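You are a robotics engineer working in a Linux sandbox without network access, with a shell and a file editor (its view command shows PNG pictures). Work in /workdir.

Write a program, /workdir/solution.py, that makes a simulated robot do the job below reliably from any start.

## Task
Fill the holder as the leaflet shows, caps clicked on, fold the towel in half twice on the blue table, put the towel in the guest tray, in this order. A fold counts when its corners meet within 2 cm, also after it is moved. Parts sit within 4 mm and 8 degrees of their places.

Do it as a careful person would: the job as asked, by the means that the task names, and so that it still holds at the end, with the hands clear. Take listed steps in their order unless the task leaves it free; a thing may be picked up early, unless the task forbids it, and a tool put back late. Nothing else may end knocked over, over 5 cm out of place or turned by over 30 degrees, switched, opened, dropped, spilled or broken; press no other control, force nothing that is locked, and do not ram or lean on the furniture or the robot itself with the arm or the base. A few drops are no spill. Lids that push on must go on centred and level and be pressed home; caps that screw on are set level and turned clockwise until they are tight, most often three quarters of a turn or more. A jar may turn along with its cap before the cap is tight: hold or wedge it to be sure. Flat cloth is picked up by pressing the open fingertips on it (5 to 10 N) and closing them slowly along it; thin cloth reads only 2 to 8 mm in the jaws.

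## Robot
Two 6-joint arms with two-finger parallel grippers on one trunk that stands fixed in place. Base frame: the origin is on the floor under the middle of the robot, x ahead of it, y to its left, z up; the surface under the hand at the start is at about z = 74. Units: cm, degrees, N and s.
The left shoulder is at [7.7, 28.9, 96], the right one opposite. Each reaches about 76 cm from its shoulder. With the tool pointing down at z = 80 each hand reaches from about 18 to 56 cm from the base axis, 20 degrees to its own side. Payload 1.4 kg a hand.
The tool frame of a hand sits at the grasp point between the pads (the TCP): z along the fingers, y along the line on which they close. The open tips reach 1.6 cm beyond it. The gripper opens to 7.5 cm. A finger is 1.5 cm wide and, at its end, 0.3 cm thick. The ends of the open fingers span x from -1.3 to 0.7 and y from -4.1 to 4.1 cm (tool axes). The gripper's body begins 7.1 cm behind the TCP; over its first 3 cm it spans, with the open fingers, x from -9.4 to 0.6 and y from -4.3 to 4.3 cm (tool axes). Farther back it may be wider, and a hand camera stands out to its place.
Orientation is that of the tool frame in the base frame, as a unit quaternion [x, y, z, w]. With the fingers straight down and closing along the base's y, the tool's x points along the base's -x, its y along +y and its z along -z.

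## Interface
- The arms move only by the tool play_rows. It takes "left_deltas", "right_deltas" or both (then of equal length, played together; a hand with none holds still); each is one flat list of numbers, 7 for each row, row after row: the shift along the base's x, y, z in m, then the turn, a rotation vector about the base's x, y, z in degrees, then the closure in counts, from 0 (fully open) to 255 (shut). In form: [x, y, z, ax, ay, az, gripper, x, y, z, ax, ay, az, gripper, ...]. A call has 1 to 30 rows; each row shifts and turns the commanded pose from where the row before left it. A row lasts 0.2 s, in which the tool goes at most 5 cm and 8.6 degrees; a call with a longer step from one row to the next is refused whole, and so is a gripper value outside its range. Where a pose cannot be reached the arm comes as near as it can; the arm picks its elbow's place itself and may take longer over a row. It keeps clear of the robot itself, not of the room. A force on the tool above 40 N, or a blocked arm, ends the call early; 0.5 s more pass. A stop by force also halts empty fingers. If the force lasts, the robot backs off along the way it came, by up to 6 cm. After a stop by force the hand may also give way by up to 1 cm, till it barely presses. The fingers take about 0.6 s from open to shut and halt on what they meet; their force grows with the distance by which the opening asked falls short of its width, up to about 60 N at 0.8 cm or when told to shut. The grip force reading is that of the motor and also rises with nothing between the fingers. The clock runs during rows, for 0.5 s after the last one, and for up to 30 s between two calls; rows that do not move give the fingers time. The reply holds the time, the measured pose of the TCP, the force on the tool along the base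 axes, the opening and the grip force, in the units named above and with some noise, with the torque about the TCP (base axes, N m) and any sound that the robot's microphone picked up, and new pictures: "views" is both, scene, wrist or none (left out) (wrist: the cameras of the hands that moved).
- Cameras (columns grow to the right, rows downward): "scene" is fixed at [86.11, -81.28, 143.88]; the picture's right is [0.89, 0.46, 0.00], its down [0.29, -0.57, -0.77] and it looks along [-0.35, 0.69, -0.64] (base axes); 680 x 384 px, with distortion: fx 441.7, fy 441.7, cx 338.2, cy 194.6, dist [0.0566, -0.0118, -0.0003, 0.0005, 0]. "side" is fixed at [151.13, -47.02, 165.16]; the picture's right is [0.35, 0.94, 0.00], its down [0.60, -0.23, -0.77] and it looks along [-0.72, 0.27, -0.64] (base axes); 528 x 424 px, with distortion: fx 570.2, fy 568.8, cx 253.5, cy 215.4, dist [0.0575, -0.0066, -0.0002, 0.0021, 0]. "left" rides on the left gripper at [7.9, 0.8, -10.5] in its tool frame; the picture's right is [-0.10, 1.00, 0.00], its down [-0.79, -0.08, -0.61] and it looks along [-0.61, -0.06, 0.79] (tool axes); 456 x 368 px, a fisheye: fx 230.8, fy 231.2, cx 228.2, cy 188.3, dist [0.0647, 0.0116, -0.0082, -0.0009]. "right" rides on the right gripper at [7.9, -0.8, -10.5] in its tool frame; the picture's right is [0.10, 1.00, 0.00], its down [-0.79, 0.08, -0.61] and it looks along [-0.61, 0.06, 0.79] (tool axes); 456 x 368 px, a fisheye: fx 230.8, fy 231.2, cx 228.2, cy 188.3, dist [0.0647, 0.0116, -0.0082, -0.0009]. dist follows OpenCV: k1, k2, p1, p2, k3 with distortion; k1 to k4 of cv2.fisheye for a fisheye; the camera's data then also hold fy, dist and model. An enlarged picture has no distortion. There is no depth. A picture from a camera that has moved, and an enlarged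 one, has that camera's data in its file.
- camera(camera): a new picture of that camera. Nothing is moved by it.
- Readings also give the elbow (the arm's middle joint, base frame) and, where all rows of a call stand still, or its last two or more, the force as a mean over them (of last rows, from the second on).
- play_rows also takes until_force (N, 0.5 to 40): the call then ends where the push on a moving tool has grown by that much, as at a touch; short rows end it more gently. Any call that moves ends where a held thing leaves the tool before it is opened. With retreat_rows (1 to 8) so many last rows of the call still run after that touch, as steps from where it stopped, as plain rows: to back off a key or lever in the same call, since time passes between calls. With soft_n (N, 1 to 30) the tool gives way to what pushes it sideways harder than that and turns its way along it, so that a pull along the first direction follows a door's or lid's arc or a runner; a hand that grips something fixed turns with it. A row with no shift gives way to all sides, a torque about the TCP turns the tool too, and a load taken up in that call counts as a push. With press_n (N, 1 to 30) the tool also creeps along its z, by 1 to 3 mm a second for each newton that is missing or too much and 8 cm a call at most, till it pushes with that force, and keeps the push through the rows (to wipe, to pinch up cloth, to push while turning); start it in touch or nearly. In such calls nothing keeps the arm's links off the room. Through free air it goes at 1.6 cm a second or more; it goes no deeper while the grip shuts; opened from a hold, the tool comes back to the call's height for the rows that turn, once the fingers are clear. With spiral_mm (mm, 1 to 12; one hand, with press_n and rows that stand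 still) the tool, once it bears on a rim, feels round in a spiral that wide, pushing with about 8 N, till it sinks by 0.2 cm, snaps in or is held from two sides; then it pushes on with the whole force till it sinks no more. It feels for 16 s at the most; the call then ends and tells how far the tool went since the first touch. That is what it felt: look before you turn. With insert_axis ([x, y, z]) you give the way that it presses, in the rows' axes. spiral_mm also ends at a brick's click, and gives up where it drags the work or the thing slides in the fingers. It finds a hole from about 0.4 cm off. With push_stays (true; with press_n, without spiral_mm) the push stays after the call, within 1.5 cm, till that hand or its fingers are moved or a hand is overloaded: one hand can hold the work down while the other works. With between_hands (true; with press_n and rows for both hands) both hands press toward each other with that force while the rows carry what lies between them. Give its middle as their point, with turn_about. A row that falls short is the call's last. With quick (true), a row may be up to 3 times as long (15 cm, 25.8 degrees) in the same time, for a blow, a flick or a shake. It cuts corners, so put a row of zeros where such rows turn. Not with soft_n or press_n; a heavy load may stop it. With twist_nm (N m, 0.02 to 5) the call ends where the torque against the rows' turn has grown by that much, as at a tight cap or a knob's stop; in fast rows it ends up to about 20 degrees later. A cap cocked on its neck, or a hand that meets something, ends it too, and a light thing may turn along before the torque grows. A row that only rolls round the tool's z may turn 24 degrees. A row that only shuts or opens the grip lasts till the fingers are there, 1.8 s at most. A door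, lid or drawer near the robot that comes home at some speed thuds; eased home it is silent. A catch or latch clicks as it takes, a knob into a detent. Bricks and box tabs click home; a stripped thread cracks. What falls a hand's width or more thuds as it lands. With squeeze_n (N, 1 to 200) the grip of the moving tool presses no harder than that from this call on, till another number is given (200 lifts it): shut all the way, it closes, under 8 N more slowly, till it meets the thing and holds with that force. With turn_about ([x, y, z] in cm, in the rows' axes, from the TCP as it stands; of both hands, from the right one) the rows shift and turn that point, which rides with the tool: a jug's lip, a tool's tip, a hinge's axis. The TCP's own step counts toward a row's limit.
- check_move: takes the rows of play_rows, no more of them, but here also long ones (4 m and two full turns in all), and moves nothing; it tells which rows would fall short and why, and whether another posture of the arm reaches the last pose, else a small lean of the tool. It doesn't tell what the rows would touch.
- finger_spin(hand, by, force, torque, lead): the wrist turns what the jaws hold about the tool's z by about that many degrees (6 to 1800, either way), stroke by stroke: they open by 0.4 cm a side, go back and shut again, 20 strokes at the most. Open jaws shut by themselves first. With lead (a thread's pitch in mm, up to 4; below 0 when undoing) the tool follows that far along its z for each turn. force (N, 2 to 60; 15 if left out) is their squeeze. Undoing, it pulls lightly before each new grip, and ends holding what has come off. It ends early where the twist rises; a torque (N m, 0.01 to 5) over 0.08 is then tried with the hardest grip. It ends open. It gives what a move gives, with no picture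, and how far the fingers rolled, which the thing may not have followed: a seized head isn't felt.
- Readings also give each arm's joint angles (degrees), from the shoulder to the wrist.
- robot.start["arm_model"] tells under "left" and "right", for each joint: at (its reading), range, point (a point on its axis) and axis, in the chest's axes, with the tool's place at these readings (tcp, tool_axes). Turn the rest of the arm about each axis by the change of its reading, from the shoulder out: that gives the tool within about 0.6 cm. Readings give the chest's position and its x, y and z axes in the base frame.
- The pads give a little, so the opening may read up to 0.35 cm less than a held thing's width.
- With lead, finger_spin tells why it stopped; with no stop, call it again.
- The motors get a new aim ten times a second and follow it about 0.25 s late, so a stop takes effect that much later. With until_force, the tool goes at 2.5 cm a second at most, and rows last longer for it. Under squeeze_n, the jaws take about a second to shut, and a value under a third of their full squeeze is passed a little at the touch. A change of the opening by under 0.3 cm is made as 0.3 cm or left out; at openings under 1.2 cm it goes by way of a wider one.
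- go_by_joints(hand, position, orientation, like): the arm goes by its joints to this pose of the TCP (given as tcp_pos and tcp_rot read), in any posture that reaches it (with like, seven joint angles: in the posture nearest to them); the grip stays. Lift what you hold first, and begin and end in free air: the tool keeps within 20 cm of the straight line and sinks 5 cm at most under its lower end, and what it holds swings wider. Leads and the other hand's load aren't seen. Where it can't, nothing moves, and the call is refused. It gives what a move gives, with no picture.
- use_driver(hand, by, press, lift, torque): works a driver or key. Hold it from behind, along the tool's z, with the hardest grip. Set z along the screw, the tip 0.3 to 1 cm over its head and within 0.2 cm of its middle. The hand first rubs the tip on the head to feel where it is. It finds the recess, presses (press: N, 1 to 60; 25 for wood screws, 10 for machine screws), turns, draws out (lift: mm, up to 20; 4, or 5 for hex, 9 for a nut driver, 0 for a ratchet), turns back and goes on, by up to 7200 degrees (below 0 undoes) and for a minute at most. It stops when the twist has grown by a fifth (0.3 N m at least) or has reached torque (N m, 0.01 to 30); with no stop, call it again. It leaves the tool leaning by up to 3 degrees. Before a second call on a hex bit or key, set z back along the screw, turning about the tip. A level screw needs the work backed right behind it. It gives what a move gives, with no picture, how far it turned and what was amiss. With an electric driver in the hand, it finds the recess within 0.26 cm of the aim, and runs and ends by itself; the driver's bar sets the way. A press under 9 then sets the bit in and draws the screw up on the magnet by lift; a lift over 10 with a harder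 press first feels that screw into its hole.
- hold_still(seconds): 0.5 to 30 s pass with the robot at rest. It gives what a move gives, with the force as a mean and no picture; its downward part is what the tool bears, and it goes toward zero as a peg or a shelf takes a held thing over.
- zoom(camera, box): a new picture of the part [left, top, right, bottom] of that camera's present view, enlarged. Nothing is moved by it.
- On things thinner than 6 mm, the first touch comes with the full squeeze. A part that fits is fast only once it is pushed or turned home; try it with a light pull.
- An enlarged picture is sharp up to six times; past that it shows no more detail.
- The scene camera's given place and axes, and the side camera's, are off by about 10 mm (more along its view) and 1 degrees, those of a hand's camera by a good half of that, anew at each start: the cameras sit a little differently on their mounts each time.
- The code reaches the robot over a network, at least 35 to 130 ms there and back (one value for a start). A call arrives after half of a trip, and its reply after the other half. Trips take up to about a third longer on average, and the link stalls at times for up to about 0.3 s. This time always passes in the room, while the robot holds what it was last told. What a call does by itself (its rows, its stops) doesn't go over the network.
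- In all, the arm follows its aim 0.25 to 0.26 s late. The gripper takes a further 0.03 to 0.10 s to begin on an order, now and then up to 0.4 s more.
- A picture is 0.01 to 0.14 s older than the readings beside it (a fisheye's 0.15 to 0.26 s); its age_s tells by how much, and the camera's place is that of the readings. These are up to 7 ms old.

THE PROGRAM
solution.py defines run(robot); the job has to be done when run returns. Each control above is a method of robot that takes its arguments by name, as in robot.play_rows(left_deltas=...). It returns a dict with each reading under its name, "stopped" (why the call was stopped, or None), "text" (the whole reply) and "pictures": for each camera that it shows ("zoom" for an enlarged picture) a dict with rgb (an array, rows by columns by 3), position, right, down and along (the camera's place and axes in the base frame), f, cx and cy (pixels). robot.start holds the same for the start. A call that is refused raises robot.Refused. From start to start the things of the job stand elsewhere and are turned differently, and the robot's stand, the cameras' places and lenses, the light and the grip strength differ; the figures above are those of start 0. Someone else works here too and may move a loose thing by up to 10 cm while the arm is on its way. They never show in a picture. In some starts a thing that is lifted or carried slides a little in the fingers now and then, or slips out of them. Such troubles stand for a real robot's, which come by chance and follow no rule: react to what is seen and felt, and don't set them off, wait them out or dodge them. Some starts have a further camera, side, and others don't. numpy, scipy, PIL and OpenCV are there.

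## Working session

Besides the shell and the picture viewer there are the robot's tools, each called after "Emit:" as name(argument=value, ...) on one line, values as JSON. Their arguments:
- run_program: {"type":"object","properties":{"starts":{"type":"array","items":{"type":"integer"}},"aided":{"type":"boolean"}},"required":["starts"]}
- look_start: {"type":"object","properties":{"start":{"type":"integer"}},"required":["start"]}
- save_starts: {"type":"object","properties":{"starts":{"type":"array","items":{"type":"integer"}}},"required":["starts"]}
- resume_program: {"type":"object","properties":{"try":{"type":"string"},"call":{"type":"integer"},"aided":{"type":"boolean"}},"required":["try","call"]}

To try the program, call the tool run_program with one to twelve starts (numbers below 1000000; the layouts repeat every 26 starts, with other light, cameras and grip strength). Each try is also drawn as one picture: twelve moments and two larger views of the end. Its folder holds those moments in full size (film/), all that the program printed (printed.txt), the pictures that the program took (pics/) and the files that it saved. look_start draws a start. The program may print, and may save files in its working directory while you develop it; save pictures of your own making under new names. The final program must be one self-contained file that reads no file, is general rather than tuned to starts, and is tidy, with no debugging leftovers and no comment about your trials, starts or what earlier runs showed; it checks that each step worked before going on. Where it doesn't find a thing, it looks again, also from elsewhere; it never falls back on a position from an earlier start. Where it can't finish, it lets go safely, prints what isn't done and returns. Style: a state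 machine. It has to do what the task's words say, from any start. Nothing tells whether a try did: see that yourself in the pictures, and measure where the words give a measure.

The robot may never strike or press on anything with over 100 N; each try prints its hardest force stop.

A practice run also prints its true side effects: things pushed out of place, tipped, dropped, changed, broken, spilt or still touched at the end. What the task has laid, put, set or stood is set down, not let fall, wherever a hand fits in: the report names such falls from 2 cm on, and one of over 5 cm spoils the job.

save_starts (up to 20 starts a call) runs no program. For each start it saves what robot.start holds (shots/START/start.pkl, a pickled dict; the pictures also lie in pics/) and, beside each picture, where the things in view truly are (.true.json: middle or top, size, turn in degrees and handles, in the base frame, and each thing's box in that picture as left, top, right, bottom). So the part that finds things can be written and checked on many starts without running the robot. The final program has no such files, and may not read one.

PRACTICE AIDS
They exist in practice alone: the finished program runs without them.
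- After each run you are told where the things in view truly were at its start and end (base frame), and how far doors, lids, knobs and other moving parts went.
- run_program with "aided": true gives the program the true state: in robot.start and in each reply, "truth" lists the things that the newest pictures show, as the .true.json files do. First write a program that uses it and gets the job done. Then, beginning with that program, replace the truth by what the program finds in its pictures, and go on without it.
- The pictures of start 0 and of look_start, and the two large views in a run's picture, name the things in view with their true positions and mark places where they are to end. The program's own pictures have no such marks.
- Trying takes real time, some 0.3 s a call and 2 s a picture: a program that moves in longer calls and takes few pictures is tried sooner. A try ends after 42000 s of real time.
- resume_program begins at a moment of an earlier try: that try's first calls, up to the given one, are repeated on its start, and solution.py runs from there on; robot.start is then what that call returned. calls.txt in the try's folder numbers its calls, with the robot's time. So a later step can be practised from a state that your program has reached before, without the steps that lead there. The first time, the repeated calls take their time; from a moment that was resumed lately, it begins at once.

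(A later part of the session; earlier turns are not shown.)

```bash
cd /workdir && cat src/f_holder.py
```

```text
# ---------------------------------------------------------------------------------------------
# Looking round, and carrying bottles and caps
# ---------------------------------------------------------------------------------------------

TILTS = (-25, -12, 0, 10, 20, 30, 38, 45, 50, 55, 60, 65)
SWIVELS = np.arange(-105, 106, 15)
CAMERA_ON_TOOL = np.array([7.9, 0, -10.5])
FREE_SIGHT = np.array([-0.26, 0, 0.965])
CAP_SEAT = 6.2


def viewpoints(arm, target, distances=(22, 28, 35)):
    """Free poses, with their joint angles, from which the hand's camera sees the target past the fingers."""
    swivel, tilt, roll, distance = grid([-70, -35, 0, 35, 70], [-30, -15, 0, 20, 40], [-45, 0, 45], distances).T
    poses = tool_pose(target, arm.heading_to(target) + swivel, tilt, roll)
    poses = poses @ shift(-CAMERA_ON_TOOL - np.outer(distance, FREE_SIGHT))
    angles, slack = arm.reach(poses)
    poses, angles = poses[slack > 4], angles[slack > 4]
    sight = np.linspace(place(poses @ shift(CAMERA_ON_TOOL)), target, 12, axis=1)
    free = (arm.room(angles) > 1.5) & (body_gap(sight).min(-1) > 0.5)
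    return poses[free], angles[free]


def look_at(arm, target, distances=(22, 28, 35), novelty=1.0):
    """Looks at a point from a posture that is near at hand yet unlike the earlier ones."""
    poses, angles = viewpoints(arm, target, distances)
    earlier = np.array([shot[1] for shot in arm.calibration.shots[arm.hand]])
    news = norm((angles[:, None] - earlier) * (1.5, 1.5, 1.5, 1, 1, 0.6)).min(1)
    for index in np.argsort(0.3 * norm(angles - arm.angles) - novelty * np.minimum(news, 70))[:3]:
        try:
            arm.route(angles[index])
        except Trouble:
            continue
        arm.travel(poses[index], FULL_OPENING if arm.load is None else None)
        return arm.look()
    return None


def grasp_poses(kind, foot, heading, tilt):
    """Tool poses that hold a standing thing: a bottle by its upper body, a cap with the very tips."""
    sine, cosine = np.sin(np.radians(tilt)), np.cos(np.radians(tilt))
    if kind == CAP:
        height, back = 0.25 + 0.65 * abs(sine) + 1.6 * cosine, 0.9 * sine
    else:
        height, back = np.where(tilt > 47, 4.9, 4.3), 0 * sine
    return tool_pose(foot + np.multiply.outer(height, UP) - level(heading) * back[..., None], heading, tilt)


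def width_of(kind):
    return 2.5 if kind == CAP else 3.2


def grasp_options(arm, kind, foot, opening, skip):
    """For each tilt, the cheapest heading at which the hand can come down on a thing standing here."""
    tilt, swivel = grid(TILTS, SWIVELS).T
    heading = arm.heading_to(foot) + swivel
    poses = grasp_poses(kind, foot, heading, tilt)
    rise = CEILING + 1.5 - foot[2] if foot[2] < CEILING - 3 else 4.5
    angles, slack = arm.reach(raised(poses, np.array([0, 0.25, 0.5, 0.75, 1])[:, None] * rise))
    usable = np.flatnonzero(slack.min(0) > 1.5)
    centres, radii = arm.balls(angles[:, usable], opening, loaded=False)
    things = np.minimum(arm.scene.gap(centres, skip) - radii, centres[..., 2] - TABLE_Z - radii + 9 * (radii < 1.5))
    things, body = things.min((0, 2), initial=9), (body_gap(centres) - radii).min((0, 2), initial=9)
    towel = (arm.scene.heap_gap(centres[0]) - radii).min(-1, initial=9)
    costs = (1.5 / np.clip(things, 0.1, 2.5) + 0.5 / np.clip(body, 0.1, 2) + 0.8 * np.clip(1 - towel, 0, 4)
             + 6 / np.minimum(slack.min(0)[usable], 12) + abs(tilt[usable] - 5) / 25 + abs(swivel[usable]) / 90)
    options = {}
    for index in np.argsort(-costs):
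        if things[index] > 0.3 and body[index] > 0.2:
            options[tilt[usable[index]]] = (costs[index], heading[usable[index]])
    return options


class Carry:
    """One way to take a thing from where it stands to a place: hand, tilt and both headings."""

    def __init__(self, cost, arm, thing, tilt, pick_heading, target, put_heading, final):
        self.cost, self.arm, self.thing, self.tilt = cost, arm, thing, tilt
        self.pick_heading, self.target, self.put_heading, self.final = pick_heading, target, put_heading, final


def pick_options(arms, thing):
    foot = arms[0].scene.foot(thing)
    return {(arm, tilt): option for arm in arms
            for tilt, option in grasp_options(arm, thing.kind, foot, width_of(thing.kind) + 2.4, [thing]).items()}


def put_options(arms, kind, target, skip):
    return {(arm, tilt): option for arm in arms
            for tilt, option in grasp_options(arm, kind, target, width_of(kind) + 1.0, skip).items()}


def cheapest_carry(thing, picks, target, puts, final):
    carries = [Carry(picks[key][0] + puts[key][0], key[0], thing, key[1], picks[key][1], target, puts[key][1], final)
               for key in picks if key in puts]
    return min(carries, key=lambda way: way.cost, default=None)


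def relay(arms, thing, picks, puts):
    """A carry to a free place on the table from which another grasp reaches the goal."""
    scene = arms[0].scene
    spots = grid(np.arange(24, 66, 3), np.arange(-30, 50, 3), [TABLE_Z])
    room = np.minimum(scene.gap(spots + UP, [thing]), scene.heap_gap(spots + UP))
    spots = spots[(room > 3.5) & (scene.inset(spots) > 5)]
    reaches = [np.array([abs(norm(spots[:, :2] - arm.linkage.base[:2]) - 42 - 0.3 * tilt) for arm, tilt in options]).min(0)
               for options in (picks, puts)]
    room = np.minimum(scene.gap(spots + UP, [thing]), scene.heap_gap(spots + UP))
    best, tried = None, []
    for spot_ in spots[np.argsort(np.maximum(reaches[0], 6) + np.maximum(reaches[1], 6) - 2 * np.minimum(room, 7))]:
        if all(norm(spot_ - other) > 4 for other in tried):
            tried.append(spot_)
            there = {(arm, tilt): option for arm in arms for tilt, option in
                     grasp_options(arm, thing.kind, spot_, width_of(thing.kind) + 2.4, [thing]).items()}
            first, second = cheapest_carry(thing, picks, spot_, there, False), cheapest_carry(thing, there, None, puts, True)
            if first and second and (best is None or first.cost + second.cost < best.cost):
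                first.cost += second.cost
                best = first
        if len(tried) >= (8 if best else 30):
            break
    return best


def pick_up(way):
    """Comes down on a standing thing, looking on the way, grips it and lifts it."""
    arm, thing, scene = way.arm, way.thing, way.arm.scene
    opening, planned = width_of(thing.kind) + 2.4, scene.foot(thing)

    def grasp():
        if thing not in scene.things or norm(scene.foot(thing) - planned) > 1.5:
            raise Trouble(f'the {NAMES[thing.kind]} has been moved')
        return grasp_poses(thing.kind, scene.foot(thing), way.pick_heading, way.tilt)

    arm.other.park()
    arm.travel(arm.lifted(grasp(), opening), opening)
    arm.look()
    arm.line(raised(grasp(), 2.0))
    arm.look()
    arm.settle(raised(grasp(), 1.0), 0.3, 2)
    arm.settle(grasp(), 0.12)
    arm.look()
    arm.settle(grasp(), 0.2, 2)
    arm.grip(0, squeeze_n=30)
    if abs(arm.gap - width_of(thing.kind) + 0.15) > 0.5:
        arm.grip(opening)
        raise Trouble(f'the fingers closed to {arm.gap} cm on the {NAMES[thing.kind]}')
    arm.load, arm.grasp = thing, inverse(arm.pose) @ shift(scene.foot(thing))
    arm.grasp[1, 3] = 0
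    scene.things.remove(thing)
    arm.rise()
    check_load(arm, arm.look())


def check_load(arm, view):
    """Measures how the held thing sits between the fingers."""
    kind, tool = arm.load.kind, arm.pose
    if arm.gap < width_of(kind) - 0.9:
        raise Trouble(f'the {NAMES[kind]} has left the fingers')
    x, y, z = tool[:3, :3].T
    none = np.zeros(3)
    freedom = [np.r_[0.15 * x, none], np.r_[0.1 * y, none], np.r_[0.15 * z, none], np.r_[none, 2 * y]]
    pose, quality, _ = fit_outline(view, shape_of(kind), tool @ arm.grasp, freedom, 0.6)
    if quality > 0.3:
        arm.grasp = inverse(tool) @ pose
    return quality


def holding_at(arm, foot, heading):
    """The tool pose that has the load upright with its foot at this point."""
    upright = shift(foot) @ inverse(arm.grasp)
    return shift(foot) @ turn(2, heading - azimuth(upright[:3, 1]) + 90) @ inverse(arm.grasp)


def let_go(arm, extra=1.0):
    arm.grip(width_of(arm.load.kind) + extra)
    arm.load = None


def load_height(arm):
    return place(arm.pose @ arm.grasp)[2]


def bring(way, target):
    """Carries the load to just over a target, which may change with each look."""
    arm = way.arm
    planned = target()

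    def over(height):
        if norm(target() - planned) > 2:
            raise Trouble('the holder has been moved')
        return holding_at(arm, target() + height * UP, way.put_heading)

    arm.travel(arm.lifted(over(4.0), arm.gap))
    check_load(arm, arm.look())
    return over


def set_down(way):
    arm = way.arm
    over = bring(way, lambda: way.target)
    arm.line(over(1.2))
    arm.settle(over(0.8), 0.4, 2)
    arm.line(over(-0.25), 0.5, until_force=8)
    foot = place(arm.pose @ arm.grasp)
    arm.scene.add(arm.load.kind, foot, 1.3, 1.0)
    let_go(arm, 2.0)
    arm.rise()
    arm.look()


def seat_bottle(way):
    arm, scene, kind = way.arm, way.arm.scene, way.thing.kind
    over = bring(way, lambda: scene.hole(kind))
    arm.line(over(3.0))
    arm.settle(over(2.8), 0.3, 1)
    check_load(arm, arm.look())
    arm.settle(over(2.5), 0.06, 5)
    arm.line(over(-0.3), 0.5, until_force=8)
    if load_height(arm) > SEAT_Z + 0.3:
        arm.play([[0] * 6 + [arm.closure]] * 5, press_n=10, spiral_mm=5, insert_axis=[0, 0, -1])
    scene.renew_holder()
    if load_height(arm) > SEAT_Z + 0.5:
        raise Trouble(f'the {NAMES[kind]} does not go into its hole')
    scene.add(kind, scene.hole(kind), 2.0, 0.15).seated = True
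    let_go(arm)
    arm.rise()
    arm.look()


def press_cap(way, bottle):
    arm, scene = way.arm, way.arm.scene
    over = bring(way, lambda: scene.foot(bottle) + CAP_SEAT * UP)
    arm.line(over(1.8))
    arm.settle(over(1.4), 0.06, 5)
    arm.line(over(0.2), 0.4, until_force=6)
    reply = arm.play([[0] * 6 + [arm.closure]] * 5, press_n=28, spiral_mm=4, insert_axis=[0, 0, -1])
    scene.renew_holder()
    bottle.capped = True
    let_go(arm)
    arm.rise()
    arm.look()
    return reply
```

```bash
cd /workdir && cat runs/013_start18/log.txt | cut -c1-260
```

```text
== survey real 0
1 t3 survey>park>travel 10  l [ 20.43  49.66 100.59] F[0.2 0.5 0.5] gap 7.49/0.1 
2 t6 <genexpr>>look_at>travel 12  r [40.43  2.67 96.54] F[0.6 0.2 0.3] gap 7.49/0.1 
3 camera {'camera': 'right'} g>survey><genexpr>>look_at>look
4 t9 <genexpr>>look_at>travel 8  r [31.56 -7.39 89.8 ] F[0.1 1.9 0.4] gap 7.49/0.0 
5 camera {'camera': 'right'} g>survey><genexpr>>look_at>look
6 t11 <genexpr>>look_at>travel 8  r [32.   17.55 88.44] F[-0.9 -2.3 -0.3] gap 7.49/0.1 
7 camera {'camera': 'right'} g>survey><genexpr>>look_at>look
8 t14 <genexpr>>look_at>travel 7  r [35.41 -1.07 91.88] F[1.6 1.2 0.6] gap 7.49/0.0 
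9 camera {'camera': 'right'} g>survey><genexpr>>look_at>look
10 t16 <genexpr>>look_at>travel 7  r [ 26.84 -16.73  88.1 ] F[1.6 0.2 0.6] gap 7.49/0.0 
11 camera {'camera': 'right'} g>survey><genexpr>>look_at>look
12 t19 <genexpr>>look_at>travel 11  r [33.43  7.67 92.24] F[ 0.9 -1.1 -0.3] gap 7.49/0.0 
13 camera {'camera': 'right'} g>survey><genexpr>>look_at>look
14 t25 survey>park>travel 27  r [ 20.55 -50.54 100.23] F[ 0.3 -1.   0.1] gap 7.49/0.1 
15 t28 <genexpr>>look_at>travel 8  l [31.77 35.08 90.36] F[ 0.7  0.4 -0.2] gap 7.49/0.1 
16 camera {'camera': 'left'} g>survey><genexpr>>look_at>look
17 t30 <genexpr>>look_at>travel 9  l [33.49 15.17 90.94] F[0.6 1.1 0.5] gap 7.49/0.1 
18 camera {'camera': 'left'} g>survey><genexpr>>look_at>look
19 t32 <genexpr>>look_at>travel 5  l [33.05 17.83 95.56] F[-0.8  0.7 -0.9] gap 7.49/0.0 
20 camera {'camera': 'left'} g>survey><genexpr>>look_at>look
21 t35 <genexpr>>look_at>travel 10  l [35.18 31.34 97.37] F[-0.6 -0.4 -0.5] gap 7.49/0.0 
22 camera {'camera': 'left'} g>survey><genexpr>>look_at>look
23 t38 <genexpr>>look_at>travel 11  l [43.65  4.2  90.36] F[-1.7  1.6  0.3] gap 7.49/0.0 
24 camera {'camera': 'left'} g>survey><genexpr>>look_at>look
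25 t40 <genexpr>>look_at>travel 5  l [31.86  8.27 91.29] F[ 0.3  0.2 -0.1] gap 7.49/0.1 
26 camera {'camera': 'left'} g>survey><genexpr>>look_at>look
   things [(0, [39.4, 35.7], np.float64(8.6)), (3, [32.2, 43.6], np.float64(8.4)), (4, [23.0, 18.6], np.float64(4.6)), (5, [54.0, 48.6], np.float64(9.5)), (5, [43.3, 27.4], np.float64(10.9)), (2, [31.9, 33.6], np.float64(7.7)), (5, [35.3, 27.7], np.float64(8.8
== choose_bottle real 38
   way talc right tilt 20.0 cost 5.4 final True at [23.04 18.65 74.  ] 71.0 to [46.89 -3.49 74.5 ] 33.0
== pick real 39
27 t45 pick_up>park>travel 17  l [ 20.98  49.89 100.77] F[ 0.2  0.4 -0.8] gap 7.49/0.0 
28 t52 pick>pick_up>travel 30  r [31.31 13.88 88.64] F[-1.5 -1.3 -0.9] gap 5.6/0.1 
29 t53 pick>pick_up>travel 5  r [22.78 19.94 86.36] F[ 0.2 -2.2 -0.4] gap 5.6/0.0 
30 camera {'camera': 'right'} g>pick>pick_up>look
31 t55 pick>pick_up>line 3  r [22.97 20.33 81.36] F[-0.2  0.4 -1.3] gap 5.6/0.1 
32 camera {'camera': 'right'} g>pick>pick_up>look
33 t56 _s>settle>line 2  r [23.07 20.   80.13] F[0.4 1.4 0.5] gap 5.6/0.1 
     settled 0.3 [ 0.06  0.05  0.07 -0.18  0.04 -0.15]
34 t57 _s>settle>line 2  r [23.15 19.94 79.01] F[-0.4 -0.5  0.5] gap 5.6/0.0 
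35 t58 _s>settle>line 1  r [23.15 20.04 78.91] F[ 0.2 -0.8 -0.5] gap 5.6/0.1 
36 t58 _s>settle>line 1  r [23.09 19.91 78.99] F[-0.6  0.2 -1. ] gap 5.6/0.1 
37 t59 _s>settle>line 1  r [23.15 20.14 79.32] F[ 0.8  1.  -0.4] gap 5.6/0.0 
     settled 0.12 [-0.01 -0.07 -0.12 -0.19 -0.02  0.16]
38 camera {'camera': 'right'} g>pick>pick_up>look
     settled 0.2 [ 0.03 -0.09 -0.1  -0.23 -0.06  0.22]
39 t61 pick>pick_up>grip 1 {'squeeze_n': 30} r [23.16 20.22 79.43] F[0.1 1.2 0.7] gap 3.07/27.3 
40 t63 pick_up>rise>line 6  r [23.14 19.84 88.98] F[0.2 0.4 0. ] gap 3.07/27.3 
41 camera {'camera': 'right'} g>pick>pick_up>look
     load q 0.50 [1.64 0.03 4.14] change [-0.07  0.03 -0.03  0.   -0.46 -0.  ] foot [23.01 18.42 83.6 ] [([23.6, 18.6, 86.8], 1)]
== put real 61
42 t66 seat_bottle>bring>travel 10  r [47.55 -2.27 89.49] F[-1.6 -0.7 -0.4] gap 3.07/27.8 
43 camera {'camera': 'right'} g>put>seat_bottle>bring>look
     load q 0.62 [1.61 0.03 4.08] change [-0.04 -0.   -0.06 -0.    0.21  0.  ] foot [46.8  -3.21 84.47] [([47.4, -3.0, 87.8], 0)]
44 t68 put>seat_bottle>line 4  r [47.8  -2.35 83.16] F[-0.2  0.9  0.8] gap 3.07/27.5 
45 t69 _s>settle>line 2  r [47.56 -2.5  82.09] F[-0.3 -0.2 -0.2] gap 3.07/27.3 
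     settled 0.3 [ 0.16  0.05  0.21  0.14 -0.48  0.04]
46 camera {'camera': 'right'} g>put>seat_bottle>look
     load q 0.46 [1.63 0.02 4.11] change [ 0.02 -0.01  0.03 -0.   -0.36 -0.  ] foot [46.78 -3.51 77.11] [([47.4, -3.2, 80.4], 0)]
47 t70 _s>settle>line 1  r [47.66 -2.43 82.05] F[-0.7 -0.2  0.2] gap 3.07/27.0 
48 t70 _s>settle>line 1  r [47.66 -2.49 81.92] F[-0.8 -0.3 -0.7] gap 3.07/27.1 
49 t71 _s>settle>line 1  r [47.67 -2.49 81.94] F[-0.9  0.2 -0.2] gap 3.07/27.8 
50 t72 _s>settle>line 1  r [47.69 -2.44 81.9 ] F[-2.6 -1.8 -0.8] gap 3.07/27.5 
51 t73 _s>settle>line 1  r [47.66 -2.36 81.81] F[ 0.6  0.2 -0.9] gap 3.07/27.8 
     settled 0.06 [ 0.01 -0.08  0.17 -0.22 -0.22 -0.07]
52 t75 put>seat_bottle>line 7 {'until_force': 8} r [47.73 -2.37 79.81] F[-0.5 -0.1  1. ] gap 3.07/27.2 
53 t92 g>put>seat_bottle 5 {'press_n': 10, 'spiral_mm': 5, 'insert_axis': [0, 0, -1]} r [47.51 -2.08 79.73] F[-2.8 -2.8  6.7] gap 3.07/27.2  the right tool went since the first touch: [-0.06, 0.05, 0.02]
54 t94 seat_bottle>let_go>grip 1  r [47.56 -2.18 79.88] F[0.4 0.  0.2] gap 4.16/0.1 
55 t95 seat_bottle>rise>line 4  r [46.88 -2.06 82.83] F[ 0.4  0.3 -1. ] gap 4.16/0.1 
56 camera {'camera': 'right'} g>put>seat_bottle>look
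== choose_bottle real 107
   way lotion left tilt 10.0 cost 5.6 final True at [32.1  43.29 74.  ] 27.0 to [46.66  1.97 74.5 ] -80.0
== pick real 108
57 t96 park>rise>line 2  r [46.82 -2.11 85.84] F[ 0.2  0.  -0.7] gap 4.16/0.2 
58 t102 pick_up>park>travel 24  r [ 20.91 -50.13 100.77] F[ 1.2 -1.1  1.9] gap 4.16/0.1 
59 t104 pick>pick_up>travel 6  l [32.63 43.57 86.08] F[-0.5 -0.1  0. ] gap 5.6/0.1 
60 camera {'camera': 'left'} g>pick>pick_up>look
61 t105 pick>pick_up>line 3  l [32.69 43.57 80.91] F[ 0.3 -0.2  0.3] gap 5.6/0.1 
62 camera {'camera': 'left'} g>pick>pick_up>look
63 t106 _s>settle>line 2  l [32.45 43.64 79.61] F[0.  0.3 0.1] gap 5.6/0.0 
     settled 0.3 [ 0.1   0.15  0.04 -0.11 -0.21 -0.06]
64 t108 _s>settle>line 2  l [32.5  43.89 78.71] F[ 0.1 -0.7 -0.1] gap 5.6/0.1 
     settled 0.12 [ 0.03 -0.1  -0.05 -0.27 -0.15  0.29]
65 camera {'camera': 'left'} g>pick>pick_up>look
     settled 0.2 [ 0.08 -0.04 -0.14 -0.44 -0.18  0.2 ]
66 t110 pick>pick_up>grip 1 {'squeeze_n': 30} l [32.38 43.93 78.56] F[0.4 0.7 0.4] gap 3.01/27.5 
67 t111 pick_up>rise>line 6  l [32.44 43.74 88.24] F[ 0.1 -0.6 -1.8] gap 3.01/26.8 
68 camera {'camera': 'left'} g>pick>pick_up>look
     load q 0.67 [ 0.53 -0.04  4.37] change [-0.06 -0.04  0.13 -0.    0.48  0.  ] foot [31.98 43.56 83.64] [([32.6, 43.9, 87.2], 1)]
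== put real 124
69 t116 seat_bottle>bring>travel 18  l [47.42  2.89 89.03] F[-3.3  1.6 -1.9] gap 3.01/27.0 
70 camera {'camera': 'left'} g>put>seat_bottle>bring>look
     load q 0.63 [ 0.52 -0.06  4.32] change [-0.01 -0.02 -0.06 -0.    0.08 -0.  ] foot [46.64  2.29 84.28] [([47.5, 2.6, 88.0], 0)]
71 t117 put>seat_bottle>line 4  l [47.57  2.53 82.56] F[-0.3 -1.   0.2] gap 3.01/26.5 
72 t118 _s>settle>line 1  l [47.34  2.6  81.77] F[-0.4  0.7 -0.8] gap 3.01/26.6 
     settled 0.3 [ 0.1  -0.02  0.28 -0.23 -0.14  0.19]
73 camera {'camera': 'left'} g>put>seat_bottle>look
     load q 0.53 [ 0.56 -0.1   4.3 ] change [ 0.04 -0.03 -0.02  0.   -0.35  0.  ] foot [46.56  1.96 77.1 ] [([47.4, 2.4, 80.7], 0)]
74 t120 _s>settle>line 1  l [47.53  2.68 81.74] F[-2.6  1.7  0.1] gap 3.01/27.3 
75 t120 _s>settle>line 1  l [47.47  2.5  81.69] F[-1.   0.1 -0.9] gap 3.01/26.9 
76 t121 _s>settle>line 1  l [47.51  2.61 81.66] F[-1.9  1.6 -0.6] gap 3.01/26.3 
     settled 0.06 [-0.01 -0.02  0.02 -0.31 -0.38 -0.07]
77 t123 put>seat_bottle>line 8 {'until_force': 8} l [47.63  2.49 79.47] F[ 0.  -0.6  1.7] gap 3.01/26.6 
78 t124 seat_bottle>let_go>grip 1  l [47.52  2.56 79.08] F[0.2 0.1 0.6] gap 4.22/0.0 
79 t126 seat_bottle>rise>line 4  l [47.54  2.59 85.14] F[ 1.1 -0.4  0.5] gap 4.22/0.1 
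80 camera {'camera': 'left'} g>put>seat_bottle>look
== choose_bottle real 143
   way body wash left tilt 10.0 cost 4.6 final True at [31.66 33.63 74.  ] 8.0 to [46.79  7.85 74.5 ] -14.0
== pick real 143
81 t130 pick>pick_up>travel 15  l [32.34 33.69 85.64] F[0.8 0.9 0.1] gap 5.6/0.0 
82 camera {'camera': 'left'} g>pick>pick_up>look
83 t131 pick>pick_up>line 3  l [32.43 33.72 80.6 ] F[ 0.8 -0.2  0.2] gap 5.6/0.0 
84 camera {'camera': 'left'} g>pick>pick_up>look
85 t132 _s>settle>line 2  l [32.23 33.91 79.42] F[-2.6 -0.4  0.5] gap 5.6/0.1 
     settled 0.3 [ 0.14 -0.15  0.06  0.21 -0.4   0.05]
86 t133 _s>settle>line 2  l [32.59 33.77 78.55] F[-0.3  0.5  1.4] gap 5.6/0.1 
87 t134 _s>settle>line 1  l [32.24 33.72 78.33] F[ 0.6  0.3 -0.3] gap 5.6/0.1 
88 t135 _s>settle>line 1  l [32.21 33.72 78.41] F[ 1.1 -0.1 -0.3] gap 5.6/0.0 
89 t136 _s>settle>line 1  l [32.45 33.76 78.53] F[-0.9 -0.1  0.1] gap 5.6/0.1 
     settled 0.12 [-0.09  0.   -0.05  0.07  0.04 -0.08]
90 camera {'camera': 'left'} g>pick>pick_up>look
     settled 0.2 [-0.09 -0.   -0.04  0.04  0.1  -0.18]
91 t138 pick>pick_up>grip 1 {'squeeze_n': 30} l [32.54 33.66 78.63] F[1.4 0.9 0.5] gap 2.98/25.9 
92 t140 pick_up>rise>line 6  l [32.28 33.67 88.47] F[-0.5 -0.2 -1.5] gap 2.98/26.1 
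93 camera {'camera': 'left'} g>pick>pick_up>look
     load q 0.54 [ 0.84 -0.08  4.36] change [-0.12 -0.08  0.02  0.    0.02 -0.  ] foot [31.43 33.52 83.86] [([32.3, 33.7, 87.4], 0)]
== put real 157
94 t143 seat_bottle>bring>travel 10  l [47.81  8.19 89.08] F[-2.2  1.3 -0.8] gap 2.98/26.1 
95 camera {'camera': 'left'} g>put>seat_bottle>bring>look
     load q 0.50 [ 0.81 -0.04  4.42] change [-0.03  0.03  0.07 -0.    0.58 -0.  ] foot [47.1   7.9  84.27] [([47.8, 8.2, 88.0], 1)]
96 t144 put>seat_bottle>line 4  l [47.71  8.08 82.61] F[-0.5 -1.2 -0.9] gap 2.98/26.1 
97 t145 _s>settle>line 1  l [47.38  8.01 81.99] F[ 2.4 -0.3 -0.5] gap 2.98/26.2 
     settled 0.3 [ 0.06  0.01  0.12  0.05 -0.17 -0.25]
98 camera {'camera': 'left'} g>put>seat_bottle>look
     load q 0.39 [ 0.82 -0.12  4.46] change [ 0.01 -0.08  0.03 -0.   -0.41 -0.  ] foot [46.61  7.73 77.09] [([47.4, 8.0, 80.8], 0)]
99 t146 _s>settle>line 1  l [47.37  8.02 81.83] F[-0.3  0.  -0.5] gap 2.98/26.5 
100 t147 _s>settle>line 1  l [47.42  8.06 81.87] F[-0.8  0.8  0.5] gap 2.98/26.6 
     settled 0.06 [ 0.03 -0.    0.03 -0.14  0.02  0.22]
101 t149 put>seat_bottle>line 8 {'until_force': 8} l [47.53  7.97 79.54] F[ 0.3 -0.1  2.1] gap 2.98/26.3 
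102 t150 seat_bottle>let_go>grip 1  l [47.46  7.89 79.27] F[ 1.5 -1.2 -0.4] gap 4.19/0.1 
103 t152 seat_bottle>rise>line 4  l [47.31  8.14 84.99] F[ 1.2 -0.4  0.3] gap 4.19/0.0 
104 camera {'camera': 'left'} g>put>seat_bottle>look
== choose_bottle real 175
   way shampoo left tilt 0.0 cost 4.4 final True at [39.08 35.73 74.  ] 10.0 to [46.59 19.03 74.5 ] -15.0
== pick real 175
105 t155 pick>pick_up>travel 10  l [40.15 35.7  85.75] F[-0.8 -0.3 -0.7] gap 5.6/0.0 
106 camera {'camera': 'left'} g>pick>pick_up>look
107 t156 pick>pick_up>line 3  l [40.02 35.85 80.94] F[ 0.5  0.  -0.8] gap 5.6/0.0 
108 camera {'camera': 'left'} g>pick>pick_up>look
109 t157 _s>settle>line 2  l [39.83 35.87 79.59] F[-0.9 -0.2  0.5] gap 5.6/0.0 
     settled 0.3 [ 0.06 -0.   -0.03  0.1   0.02 -0.1 ]
110 t158 _s>settle>line 2  l [39.85 35.82 78.45] F[-1.4 -0.7  0.5] gap 5.6/0.1 
111 t159 _s>settle>line 1  l [39.91 35.89 78.38] F[ 0.1  0.4 -1.1] gap 5.6/0.1 
112 t160 _s>settle>line 1  l [39.81 35.89 78.47] F[ 0.4  0.7 -0.4] gap 5.6/0.1 
113 t161 _s>settle>line 1  l [39.83 35.92 78.46] F[ 0.9  0.  -0.4] gap 5.6/0.1 
     settled 0.12 [ 0.06 -0.05  0.1   0.11 -0.09  0.02]
114 camera {'camera': 'left'} g>pick>pick_up>look
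     settled 0.2 [ 0.05 -0.08  0.14  0.04 -0.12 -0.02]
115 t163 pick>pick_up>grip 1 {'squeeze_n': 30} l [39.83 36.01 78.66] F[-2.2  0.2  0.1] gap 3.01/25.6 
116 t165 pick_up>rise>line 6  l [39.83 35.93 88.41] F[0.  0.3 0.5] gap 2.98/27.1 
117 camera {'camera': 'left'} g>pick>pick_up>look
     load q 0.50 [-0.15 -0.07  4.33] change [-0.13 -0.07 -0.03  0.   -0.34 -0.  ] foot [39.11 35.8  83.77] [([40.0, 35.9, 87.4], 1)]
== put real 189
118 t167 seat_bottle>bring>travel 6  l [47.45 19.33 89.27] F[-0.5 -0.9  0.7] gap 2.98/27.5 
119 camera {'camera': 'left'} g>put>seat_bottle>bring>look
     load q 0.42 [-0.05 -0.17  4.39] change [ 0.1  -0.11  0.07  0.    0.15  0.  ] foot [46.78 19.06 84.52] [([47.5, 19.3, 88.2], 1)]
120 t168 put>seat_bottle>line 4  l [47.42 19.3  82.39] F[ 1.1  0.  -0.9] gap 2.98/26.9 
121 t169 _s>settle>line 1  l [47.32 19.36 82.  ] F[-1.4  0.5 -1.1] gap 2.98/27.6 
     settled 0.3 [ 0.03 -0.08  0.06 -0.13  0.04 -0.25]
122 camera {'camera': 'left'} g>put>seat_bottle>look
     load q 0.41 [-0.03 -0.1   4.37] change [ 0.02  0.07 -0.03 -0.    0.8   0.  ] foot [46.56 19.14 77.24] [([47.4, 19.3, 81.0], 0)]
123 t170 _s>settle>line 1  l [47.17 19.29 81.43] F[ 0.4 -0.3 -0.6] gap 2.98/27.3 
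124 t171 _s>settle>line 1  l [47.28 19.28 81.54] F[ 1.2 -0.1 -1.3] gap 2.98/27.4 
125 t172 _s>settle>line 1  l [47.3  19.31 81.8 ] F[ 2.3  0.1 -0.6] gap 2.98/27.0 
     settled 0.06 [ 0.01 -0.01 -0.05  0.15  0.28 -0.06]
126 t174 put>seat_bottle>line 8 {'until_force': 8} l [47.25 19.33 80.8 ] F[ 0.8  0.2 -0.6] gap 2.98/27.1 stopped in row 7 (left hand): the force on the tool changed by as much as was asked; the commanded pose now lies on the row's line, as far along as the too
127 t193 g>put>seat_bottle 5 {'press_n': 10, 'spiral_mm': 5, 'insert_axis': [0, 0, -1]} l [47.23 19.03 79.37] F[1.4 0.  9.1] gap 2.98/27.2  the left tool went since the first touch: [-0.17, -0.1, 0.04]
128 t194 seat_bottle>let_go>grip 1  l [46.83 18.95 78.02] F[0.8 0.8 4.2] gap 4.19/0.0 
129 t196 seat_bottle>rise>line 5  l [46.39 18.83 84.39] F[-0.6  0.1  0.3] gap 4.19/0.1 
130 camera {'camera': 'left'} g>put>seat_bottle>look
== choose_bottle real 240
== choose_cap real 240
   way cap left tilt 10.0 cost 3.8 final True at [34.95 27.81 74.  ] -4.0 to [46.86  1.73 80.7 ] -35.0
== pick real 240
131 t198 pick>pick_up>travel 5  l [35.79 27.74 85.72] F[ 1.7 -0.3  0. ] gap 4.9/0.0 
132 camera {'camera': 'left'} g>pick>pick_up>look
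133 t199 pick>pick_up>line 4  l [35.72 27.97 78.39] F[0.3 0.1 1.1] gap 4.9/0.1 
134 camera {'camera': 'left'} g>pick>pick_up>look
135 t201 _s>settle>line 2  l [35.58 28.03 77.12] F[ 0.5 -0.1  0.3] gap 4.9/0.2 
     settled 0.3 [ 0.06 -0.06  0.04 -0.2   0.03 -0.27]
136 t202 _s>settle>line 2  l [35.65 27.95 76.16] F[ 0.2 -0.1 -0.1] gap 4.9/0.1 
     settled 0.12 [-0.01  0.01 -0.    0.12 -0.09 -0.13]
137 camera {'camera': 'left'} g>pick>pick_up>look
     settled 0.2 [-0.03 -0.05 -0.    0.11 -0.13 -0.28]
138 t204 pick>pick_up>grip 1 {'squeeze_n': 30} l [35.57 27.95 76.04] F[-0.5  0.5  0.9] gap 2.4/27.0 
139 t206 pick_up>rise>line 6  l [35.4  27.94 85.98] F[ 0.7  0.2 -0.2] gap 2.4/26.5 
140 camera {'camera': 'left'} g>pick>pick_up>look
     load q 0.67 [ 0.13 -0.    1.73] change [ 0.02 -0.   -0.1  -0.   -0.51  0.  ] foot [34.71 27.81 83.99] [([35.7, 28.0, 84.8], 0)]
== put real 253
141 t209 press_cap>bring>travel 11  l [47.77  2.04 87.27] F[ 1.8 -1.   1.1] gap 2.4/26.3 
142 camera {'camera': 'left'} g>put>press_cap>bring>look
     load q 0.65 [0.13 0.01 1.74] change [ 0.    0.01  0.01  0.   -0.36  0.  ] foot [47.06  1.71 85.  ] [([48.0, 2.0, 85.9], 0)]
143 t210 put>press_cap>line 2  l [47.68  2.05 84.58] F[-2.1  2.6  0.1] gap 2.4/26.4 
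144 t211 _s>settle>line 1  l [47.66  2.06 84.38] F[0.6 0.7 0.4] gap 2.4/26.9 
     settled 0.06 [-0.   -0.03 -0.   -0.26 -0.16 -0.01]
145 t212 put>press_cap>line 4 {'until_force': 6} l [47.63  2.08 84.17] F[-2.5  0.8  4.5] gap 2.4/26.8 
146 t224 g>put>press_cap 5 {'press_n': 28, 'spiral_mm': 4, 'insert_axis': [0, 0, -1]} l [48.14  1.99 83.62] F[1.4 0.2 0.4] gap 2.4/26.3 stopped in row 5 (left hand): it sank and bears again, or is held from two sides; the commanded pose is now the measured one
147 t226 press_cap>let_go>grip 1  l [48.47  1.8  83.42] F[-0.4 -0.2 -0.2] gap 3.49/0.1 
148 t226 press_cap>rise>line 2  l [48.3   1.92 85.05] F[-0.2 -0.4 -0.1] gap 3.49/0.1 
149 camera {'camera': 'left'} g>put>press_cap>look
== choose_bottle real 296
== choose_cap real 296
   way cap left tilt 10.0 cost 3.6 final True at [28.45 20.43 74.  ] -38.0 to [46.94  7.85 80.7 ] -28.0
== pick real 296
150 t230 pick>pick_up>travel 11  l [29.44 20.72 85.82] F[ 1.1 -0.3 -0.2] gap 4.9/0.0 
151 camera {'camera': 'left'} g>pick>pick_up>look
152 t232 pick>pick_up>line 5  l [29.12 20.8  78.39] F[ 0.1 -0.5  0.7] gap 4.9/0.0 
153 camera {'camera': 'left'} g>pick>pick_up>look
154 t233 _s>settle>line 2  l [29.14 20.62 77.18] F[0.3 0.1 0.3] gap 4.9/0.1 
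     settled 0.3 [ 0.01  0.03 -0.01  0.12  0.13 -0.05]
155 t234 _s>settle>line 2  l [29.08 20.61 76.13] F[0.  0.2 1.4] gap 4.9/0.0 
     settled 0.12 [ 0.07  0.03  0.04 -0.06 -0.05 -0.05]
156 camera {'camera': 'left'} g>pick>pick_up>look
     settled 0.2 [ 0.03  0.03  0.04 -0.05 -0.01 -0.06]
157 t236 pick>pick_up>grip 1 {'squeeze_n': 30} l [29.05 20.64 76.06] F[-0.2  0.1 -0.8] gap 2.4/26.4 
158 t238 pick_up>rise>line 6  l [28.96 20.73 85.59] F[ 1.3 -0.5  0.8] gap 0.0/23.3 stopped in row 6 (left hand): the held thing left the tool; the commanded pose is now the measured one
Traceback (most recent call last):
  File "solution.py", line 1681, in run
    try: _run(robot)
         ~~~~^^^^^^^
  File "solution.py", line 1640, in run
    state = getattr(job, state)()
  File "solution.py", line 1673, in g
    r=f(self)
  File "solution.py", line 1624, in pick
    pick_up(self.way)
    ~~~~~~~^^^^^^^^^^
  File "solution.py", line 1462, in pick_up
    arm.rise()
    ~~~~~~~~^^
  File "solution.py", line 1286, in rise
    self.line(way[-1])
    ~~~~~~~~~^^^^^^^^^
  File "solution.py", line 1258, in line
    return self.play(self.line_rows(goal, speed, opening), **options)
           ~~~~~~~~~^^^^^^^^^^^^^^^^^^^^^^^^^^^^^^^^^^^^^^^^^^^^^^^^^
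  File "solution.py", line 1230, in play
    raise Trouble(f'the {self.hand} arm stopped: {stopped}')
<run_path>.Trouble: the left arm stopped: stopped in row 6 (left hand): the held thing left the tool; the commanded pose is now the measured one
```

```bash
cd /workdir && cat runs/013_start9/log.txt | cut -c1-300; ls runs/013_start9 runs/013_start9/pics
```

```text
== survey real 0
1 t3 <genexpr>>look_at>travel 8  r [47.43  3.38 92.23] F[-2.2 -2.2 -0.4] gap 7.51/0.1 
2 camera {'camera': 'right'} g>survey><genexpr>>look_at>look
3 t5 <genexpr>>look_at>travel 7  r [ 41.88 -13.6   87.38] F[1.  0.8 0. ] gap 7.51/0.1 
4 camera {'camera': 'right'} g>survey><genexpr>>look_at>look
5 t9 <genexpr>>look_at>travel 18  r [44.72  6.94 92.15] F[ 0.1 -0.9 -0.3] gap 7.51/0.1 
6 camera {'camera': 'right'} g>survey><genexpr>>look_at>look
7 t12 <genexpr>>look_at>travel 7  r [ 56.19 -11.18  91.61] F[ 2.2  0.4 -0.2] gap 7.51/0.0 
8 camera {'camera': 'right'} g>survey><genexpr>>look_at>look
9 t14 <genexpr>>look_at>travel 6  r [ 45.18 -24.79  87.02] F[-0.2 -0.1  0.9] gap 7.51/0.0 
10 camera {'camera': 'right'} g>survey><genexpr>>look_at>look
11 t16 <genexpr>>look_at>travel 10  r [51.81  3.41 91.77] F[-1.  -0.8 -0.5] gap 7.51/0.0 
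12 camera {'camera': 'right'} g>survey><genexpr>>look_at>look
13 t23 survey>park>travel 27  r [ 19.59 -50.11 100.17] F[ 0.5 -0.2 -0.6] gap 7.51/0.1 
14 t25 <genexpr>>look_at>travel 10  l [42.23 30.77 94.81] F[-0.3 -0.1 -1.2] gap 7.51/0.1 
15 camera {'camera': 'left'} g>survey><genexpr>>look_at>look
16 t28 <genexpr>>look_at>travel 8  l [57.64 11.67 87.18] F[-2.5  1.2 -0.2] gap 7.51/0.1 
17 camera {'camera': 'left'} g>survey><genexpr>>look_at>look
18 t29 <genexpr>>look_at>travel 5  l [55.94 26.12 87.04] F[1.7 0.3 0.6] gap 7.51/0.0 
19 camera {'camera': 'left'} g>survey><genexpr>>look_at>look
20 t31 <genexpr>>look_at>travel 5  l [47.42 39.47 87.08] F[ 0.4  0.5 -0.5] gap 7.51/0.1 
21 camera {'camera': 'left'} g>survey><genexpr>>look_at>look
22 t34 <genexpr>>look_at>travel 9  l [55.67 16.88 90.73] F[ 0.   0.3 -0.4] gap 7.51/0.1 
23 camera {'camera': 'left'} g>survey><genexpr>>look_at>look
24 t36 <genexpr>>look_at>travel 5  l [47.2  28.83 91.63] F[ 1.9  0.1 -0.2] gap 7.51/0.0 
25 camera {'camera': 'left'} g>survey><genexpr>>look_at>look
   things [(0, [52.6, 17.0], np.float64(7.5)), (3, [37.2, 41.7], np.float64(3.0)), (4, [66.9, 40.0], np.float64(7.5)), (5, [47.2, 25.3], np.float64(10.1)), (5, [35.6, 33.0], np.float64(8.1)), (5, [51.0, 37.3], np.float64(5.4)), (5, [40.6, 27.7], np.float64(7.9)), (1, [68.8, 28.4], np.float64(6.2)), 
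== choose_bottle real 34
   way talc left tilt 60.0 cost 7.9 final True at [66.92 40.03 74.  ] -6.0 to [63.09 -8.   74.5 ] -49.0
== pick real 35
26 t40 pick>pick_up>travel 15  l [66.51 39.92 86.31] F[-1.1  0.   1. ] gap 5.6/0.0 
27 camera {'camera': 'left'} g>pick>pick_up>look
28 t41 pick>pick_up>line 4  l [66.8  39.92 81.03] F[-1.  -0.4  0.3] gap 5.6/0.0 
29 camera {'camera': 'left'} g>pick>pick_up>look
30 t42 _s>settle>line 2  l [66.73 39.88 79.46] F[ 0.1 -0.2  0.8] gap 5.6/0.1 
     settled 0.3 [-0.03 -0.05  0.09 -0.08  0.04 -0.03]
31 t43 _s>settle>line 2  l [66.65 39.82 78.45] F[-0.2  0.6  0.3] gap 5.6/0.0 
     settled 0.12 [ 0.03  0.01  0.1  -0.03 -0.12 -0.13]
32 camera {'camera': 'left'} g>pick>pick_up>look
     settled 0.2 [ 0.03 -0.11  0.11 -0.14 -0.12 -0.22]
33 t45 pick>pick_up>grip 1 {'squeeze_n': 30} l [66.79 39.92 78.53] F[ 1.1  0.8 -0.1] gap 3.04/26.9 
34 t47 pick_up>rise>line 6  l [66.49 39.7  87.61] F[ 0.5  0.5 -0.7] gap 3.04/27.5 
35 camera {'camera': 'left'} g>pick>pick_up>look
     load q 0.65 [ 4.2  -0.04  2.37] change [-0.06 -0.04  0.02 -0.    0.17  0.  ] foot [66.41 39.97 83.05] [([66.1, 39.8, 86.3], 2)]
== put real 47
36 t50 seat_bottle>bring>travel 15  l [63.24 -7.66 89.42] F[-1.6  1.7  0.6] gap 3.04/27.7 
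37 camera {'camera': 'left'} g>put>seat_bottle>bring>look
     load q 0.67 [ 4.19 -0.08  2.39] change [-0.01 -0.04  0.02 -0.   -0.07 -0.  ] foot [63.46 -7.72 84.71] [([63.0, -8.0, 88.2], 1)]
38 t52 put>seat_bottle>line 4  l [62.64 -7.99 82.49] F[-0.3 -0.1  0.3] gap 3.04/27.4 
39 t53 _s>settle>line 1  l [62.61 -7.99 81.58] F[-1.9  0.4 -0.3] gap 3.04/27.9 
     settled 0.3 [ 0.13 -0.01  0.43 -0.14 -0.22 -0.09]
40 camera {'camera': 'left'} g>put>seat_bottle>look
     load q 0.53 [ 4.18 -0.07  2.4 ] change [-0.01  0.01  0.01  0.   -0.11  0.  ] foot [62.88 -8.01 77.07] [([62.4, -8.2, 80.3], 1)]
41 t54 _s>settle>line 1  l [63.01 -8.11 81.79] F[ 3.1 -0.5  0.3] gap 3.04/26.9 
42 t54 _s>settle>line 1  l [62.51 -8.06 80.86] F[-2.1  1.1  1. ] gap 3.04/27.2 
43 t55 _s>settle>line 1  l [62.71 -8.04 81.18] F[ 4.1 -1.2 -1.3] gap 3.04/27.2 
44 t56 _s>settle>line 1  l [62.78 -8.11 81.35] F[-1.2  1.1 -0.4] gap 3.04/27.3 
45 t57 _s>settle>line 1  l [62.83 -8.04 81.73] F[ 1.  -0.9 -1.2] gap 3.04/27.3 
     settled 0.06 [-0.05 -0.02 -0.23  0.18  0.27 -0.06]
46 t59 put>seat_bottle>line 8 {'until_force': 8} l [62.96 -8.19 80.93] F[-0.1  0.5  1.5] gap 3.04/27.2 stopped in row 8 (left hand): the force on the tool changed by as much as was asked; the commanded pose now lies on the row's line, as far along as the tool got
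47 t76 g>put>seat_bottle 5 {'press_n': 10, 'spiral_mm': 5, 'insert_axis': [0, 0, -1]} l [61.82 -9.17 80.63] F[ 1.4 -0.4  4.3] gap 3.04/27.3  the left tool went since the first touch: [-1.04, -0.52, 0.19]
Traceback (most recent call last):
  File "solution.py", line 1681, in run
    try: _run(robot)
         ~~~~^^^^^^^
  File "solution.py", line 1640, in run
    state = getattr(job, state)()
  File "solution.py", line 1673, in g
    r=f(self)
  File "solution.py", line 1633, in put
    seat_bottle(self.way)
    ~~~~~~~~~~~^^^^^^^^^^
  File "solution.py", line 1535, in seat_bottle
    raise Trouble(f'the {NAMES[kind]} does not go into its hole')
<run_path>.Trouble: the talc does not go into its hole

runs/013_start9:
calls.pkl
calls.txt
film
film.png
log.txt
pics
printed.txt
solution.py

runs/013_start9/pics:
000_left.json
000_left.png
000_right.json
000_right.png
000_scene.json
000_scene.png
000_side.json
000_side.png
002_right.json
002_right.png
005_right.json
005_right.png
007_right.json
007_right.png
010_right.json
010_right.png
012_right.json
012_right.png
014_right.json
014_right.png
018_left.json
018_left.png
020_left.json
020_left.png
023_left.json
023_left.png
025_left.json
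025_left.png
028_left.json
028_left.png
030_left.json
030_left.png
033_left.json
033_left.png
035_left.json
035_left.png
038_left.json
038_left.png
042_left.json
042_left.png
045_left.json
045_left.png
048_left.json
048_left.png
```

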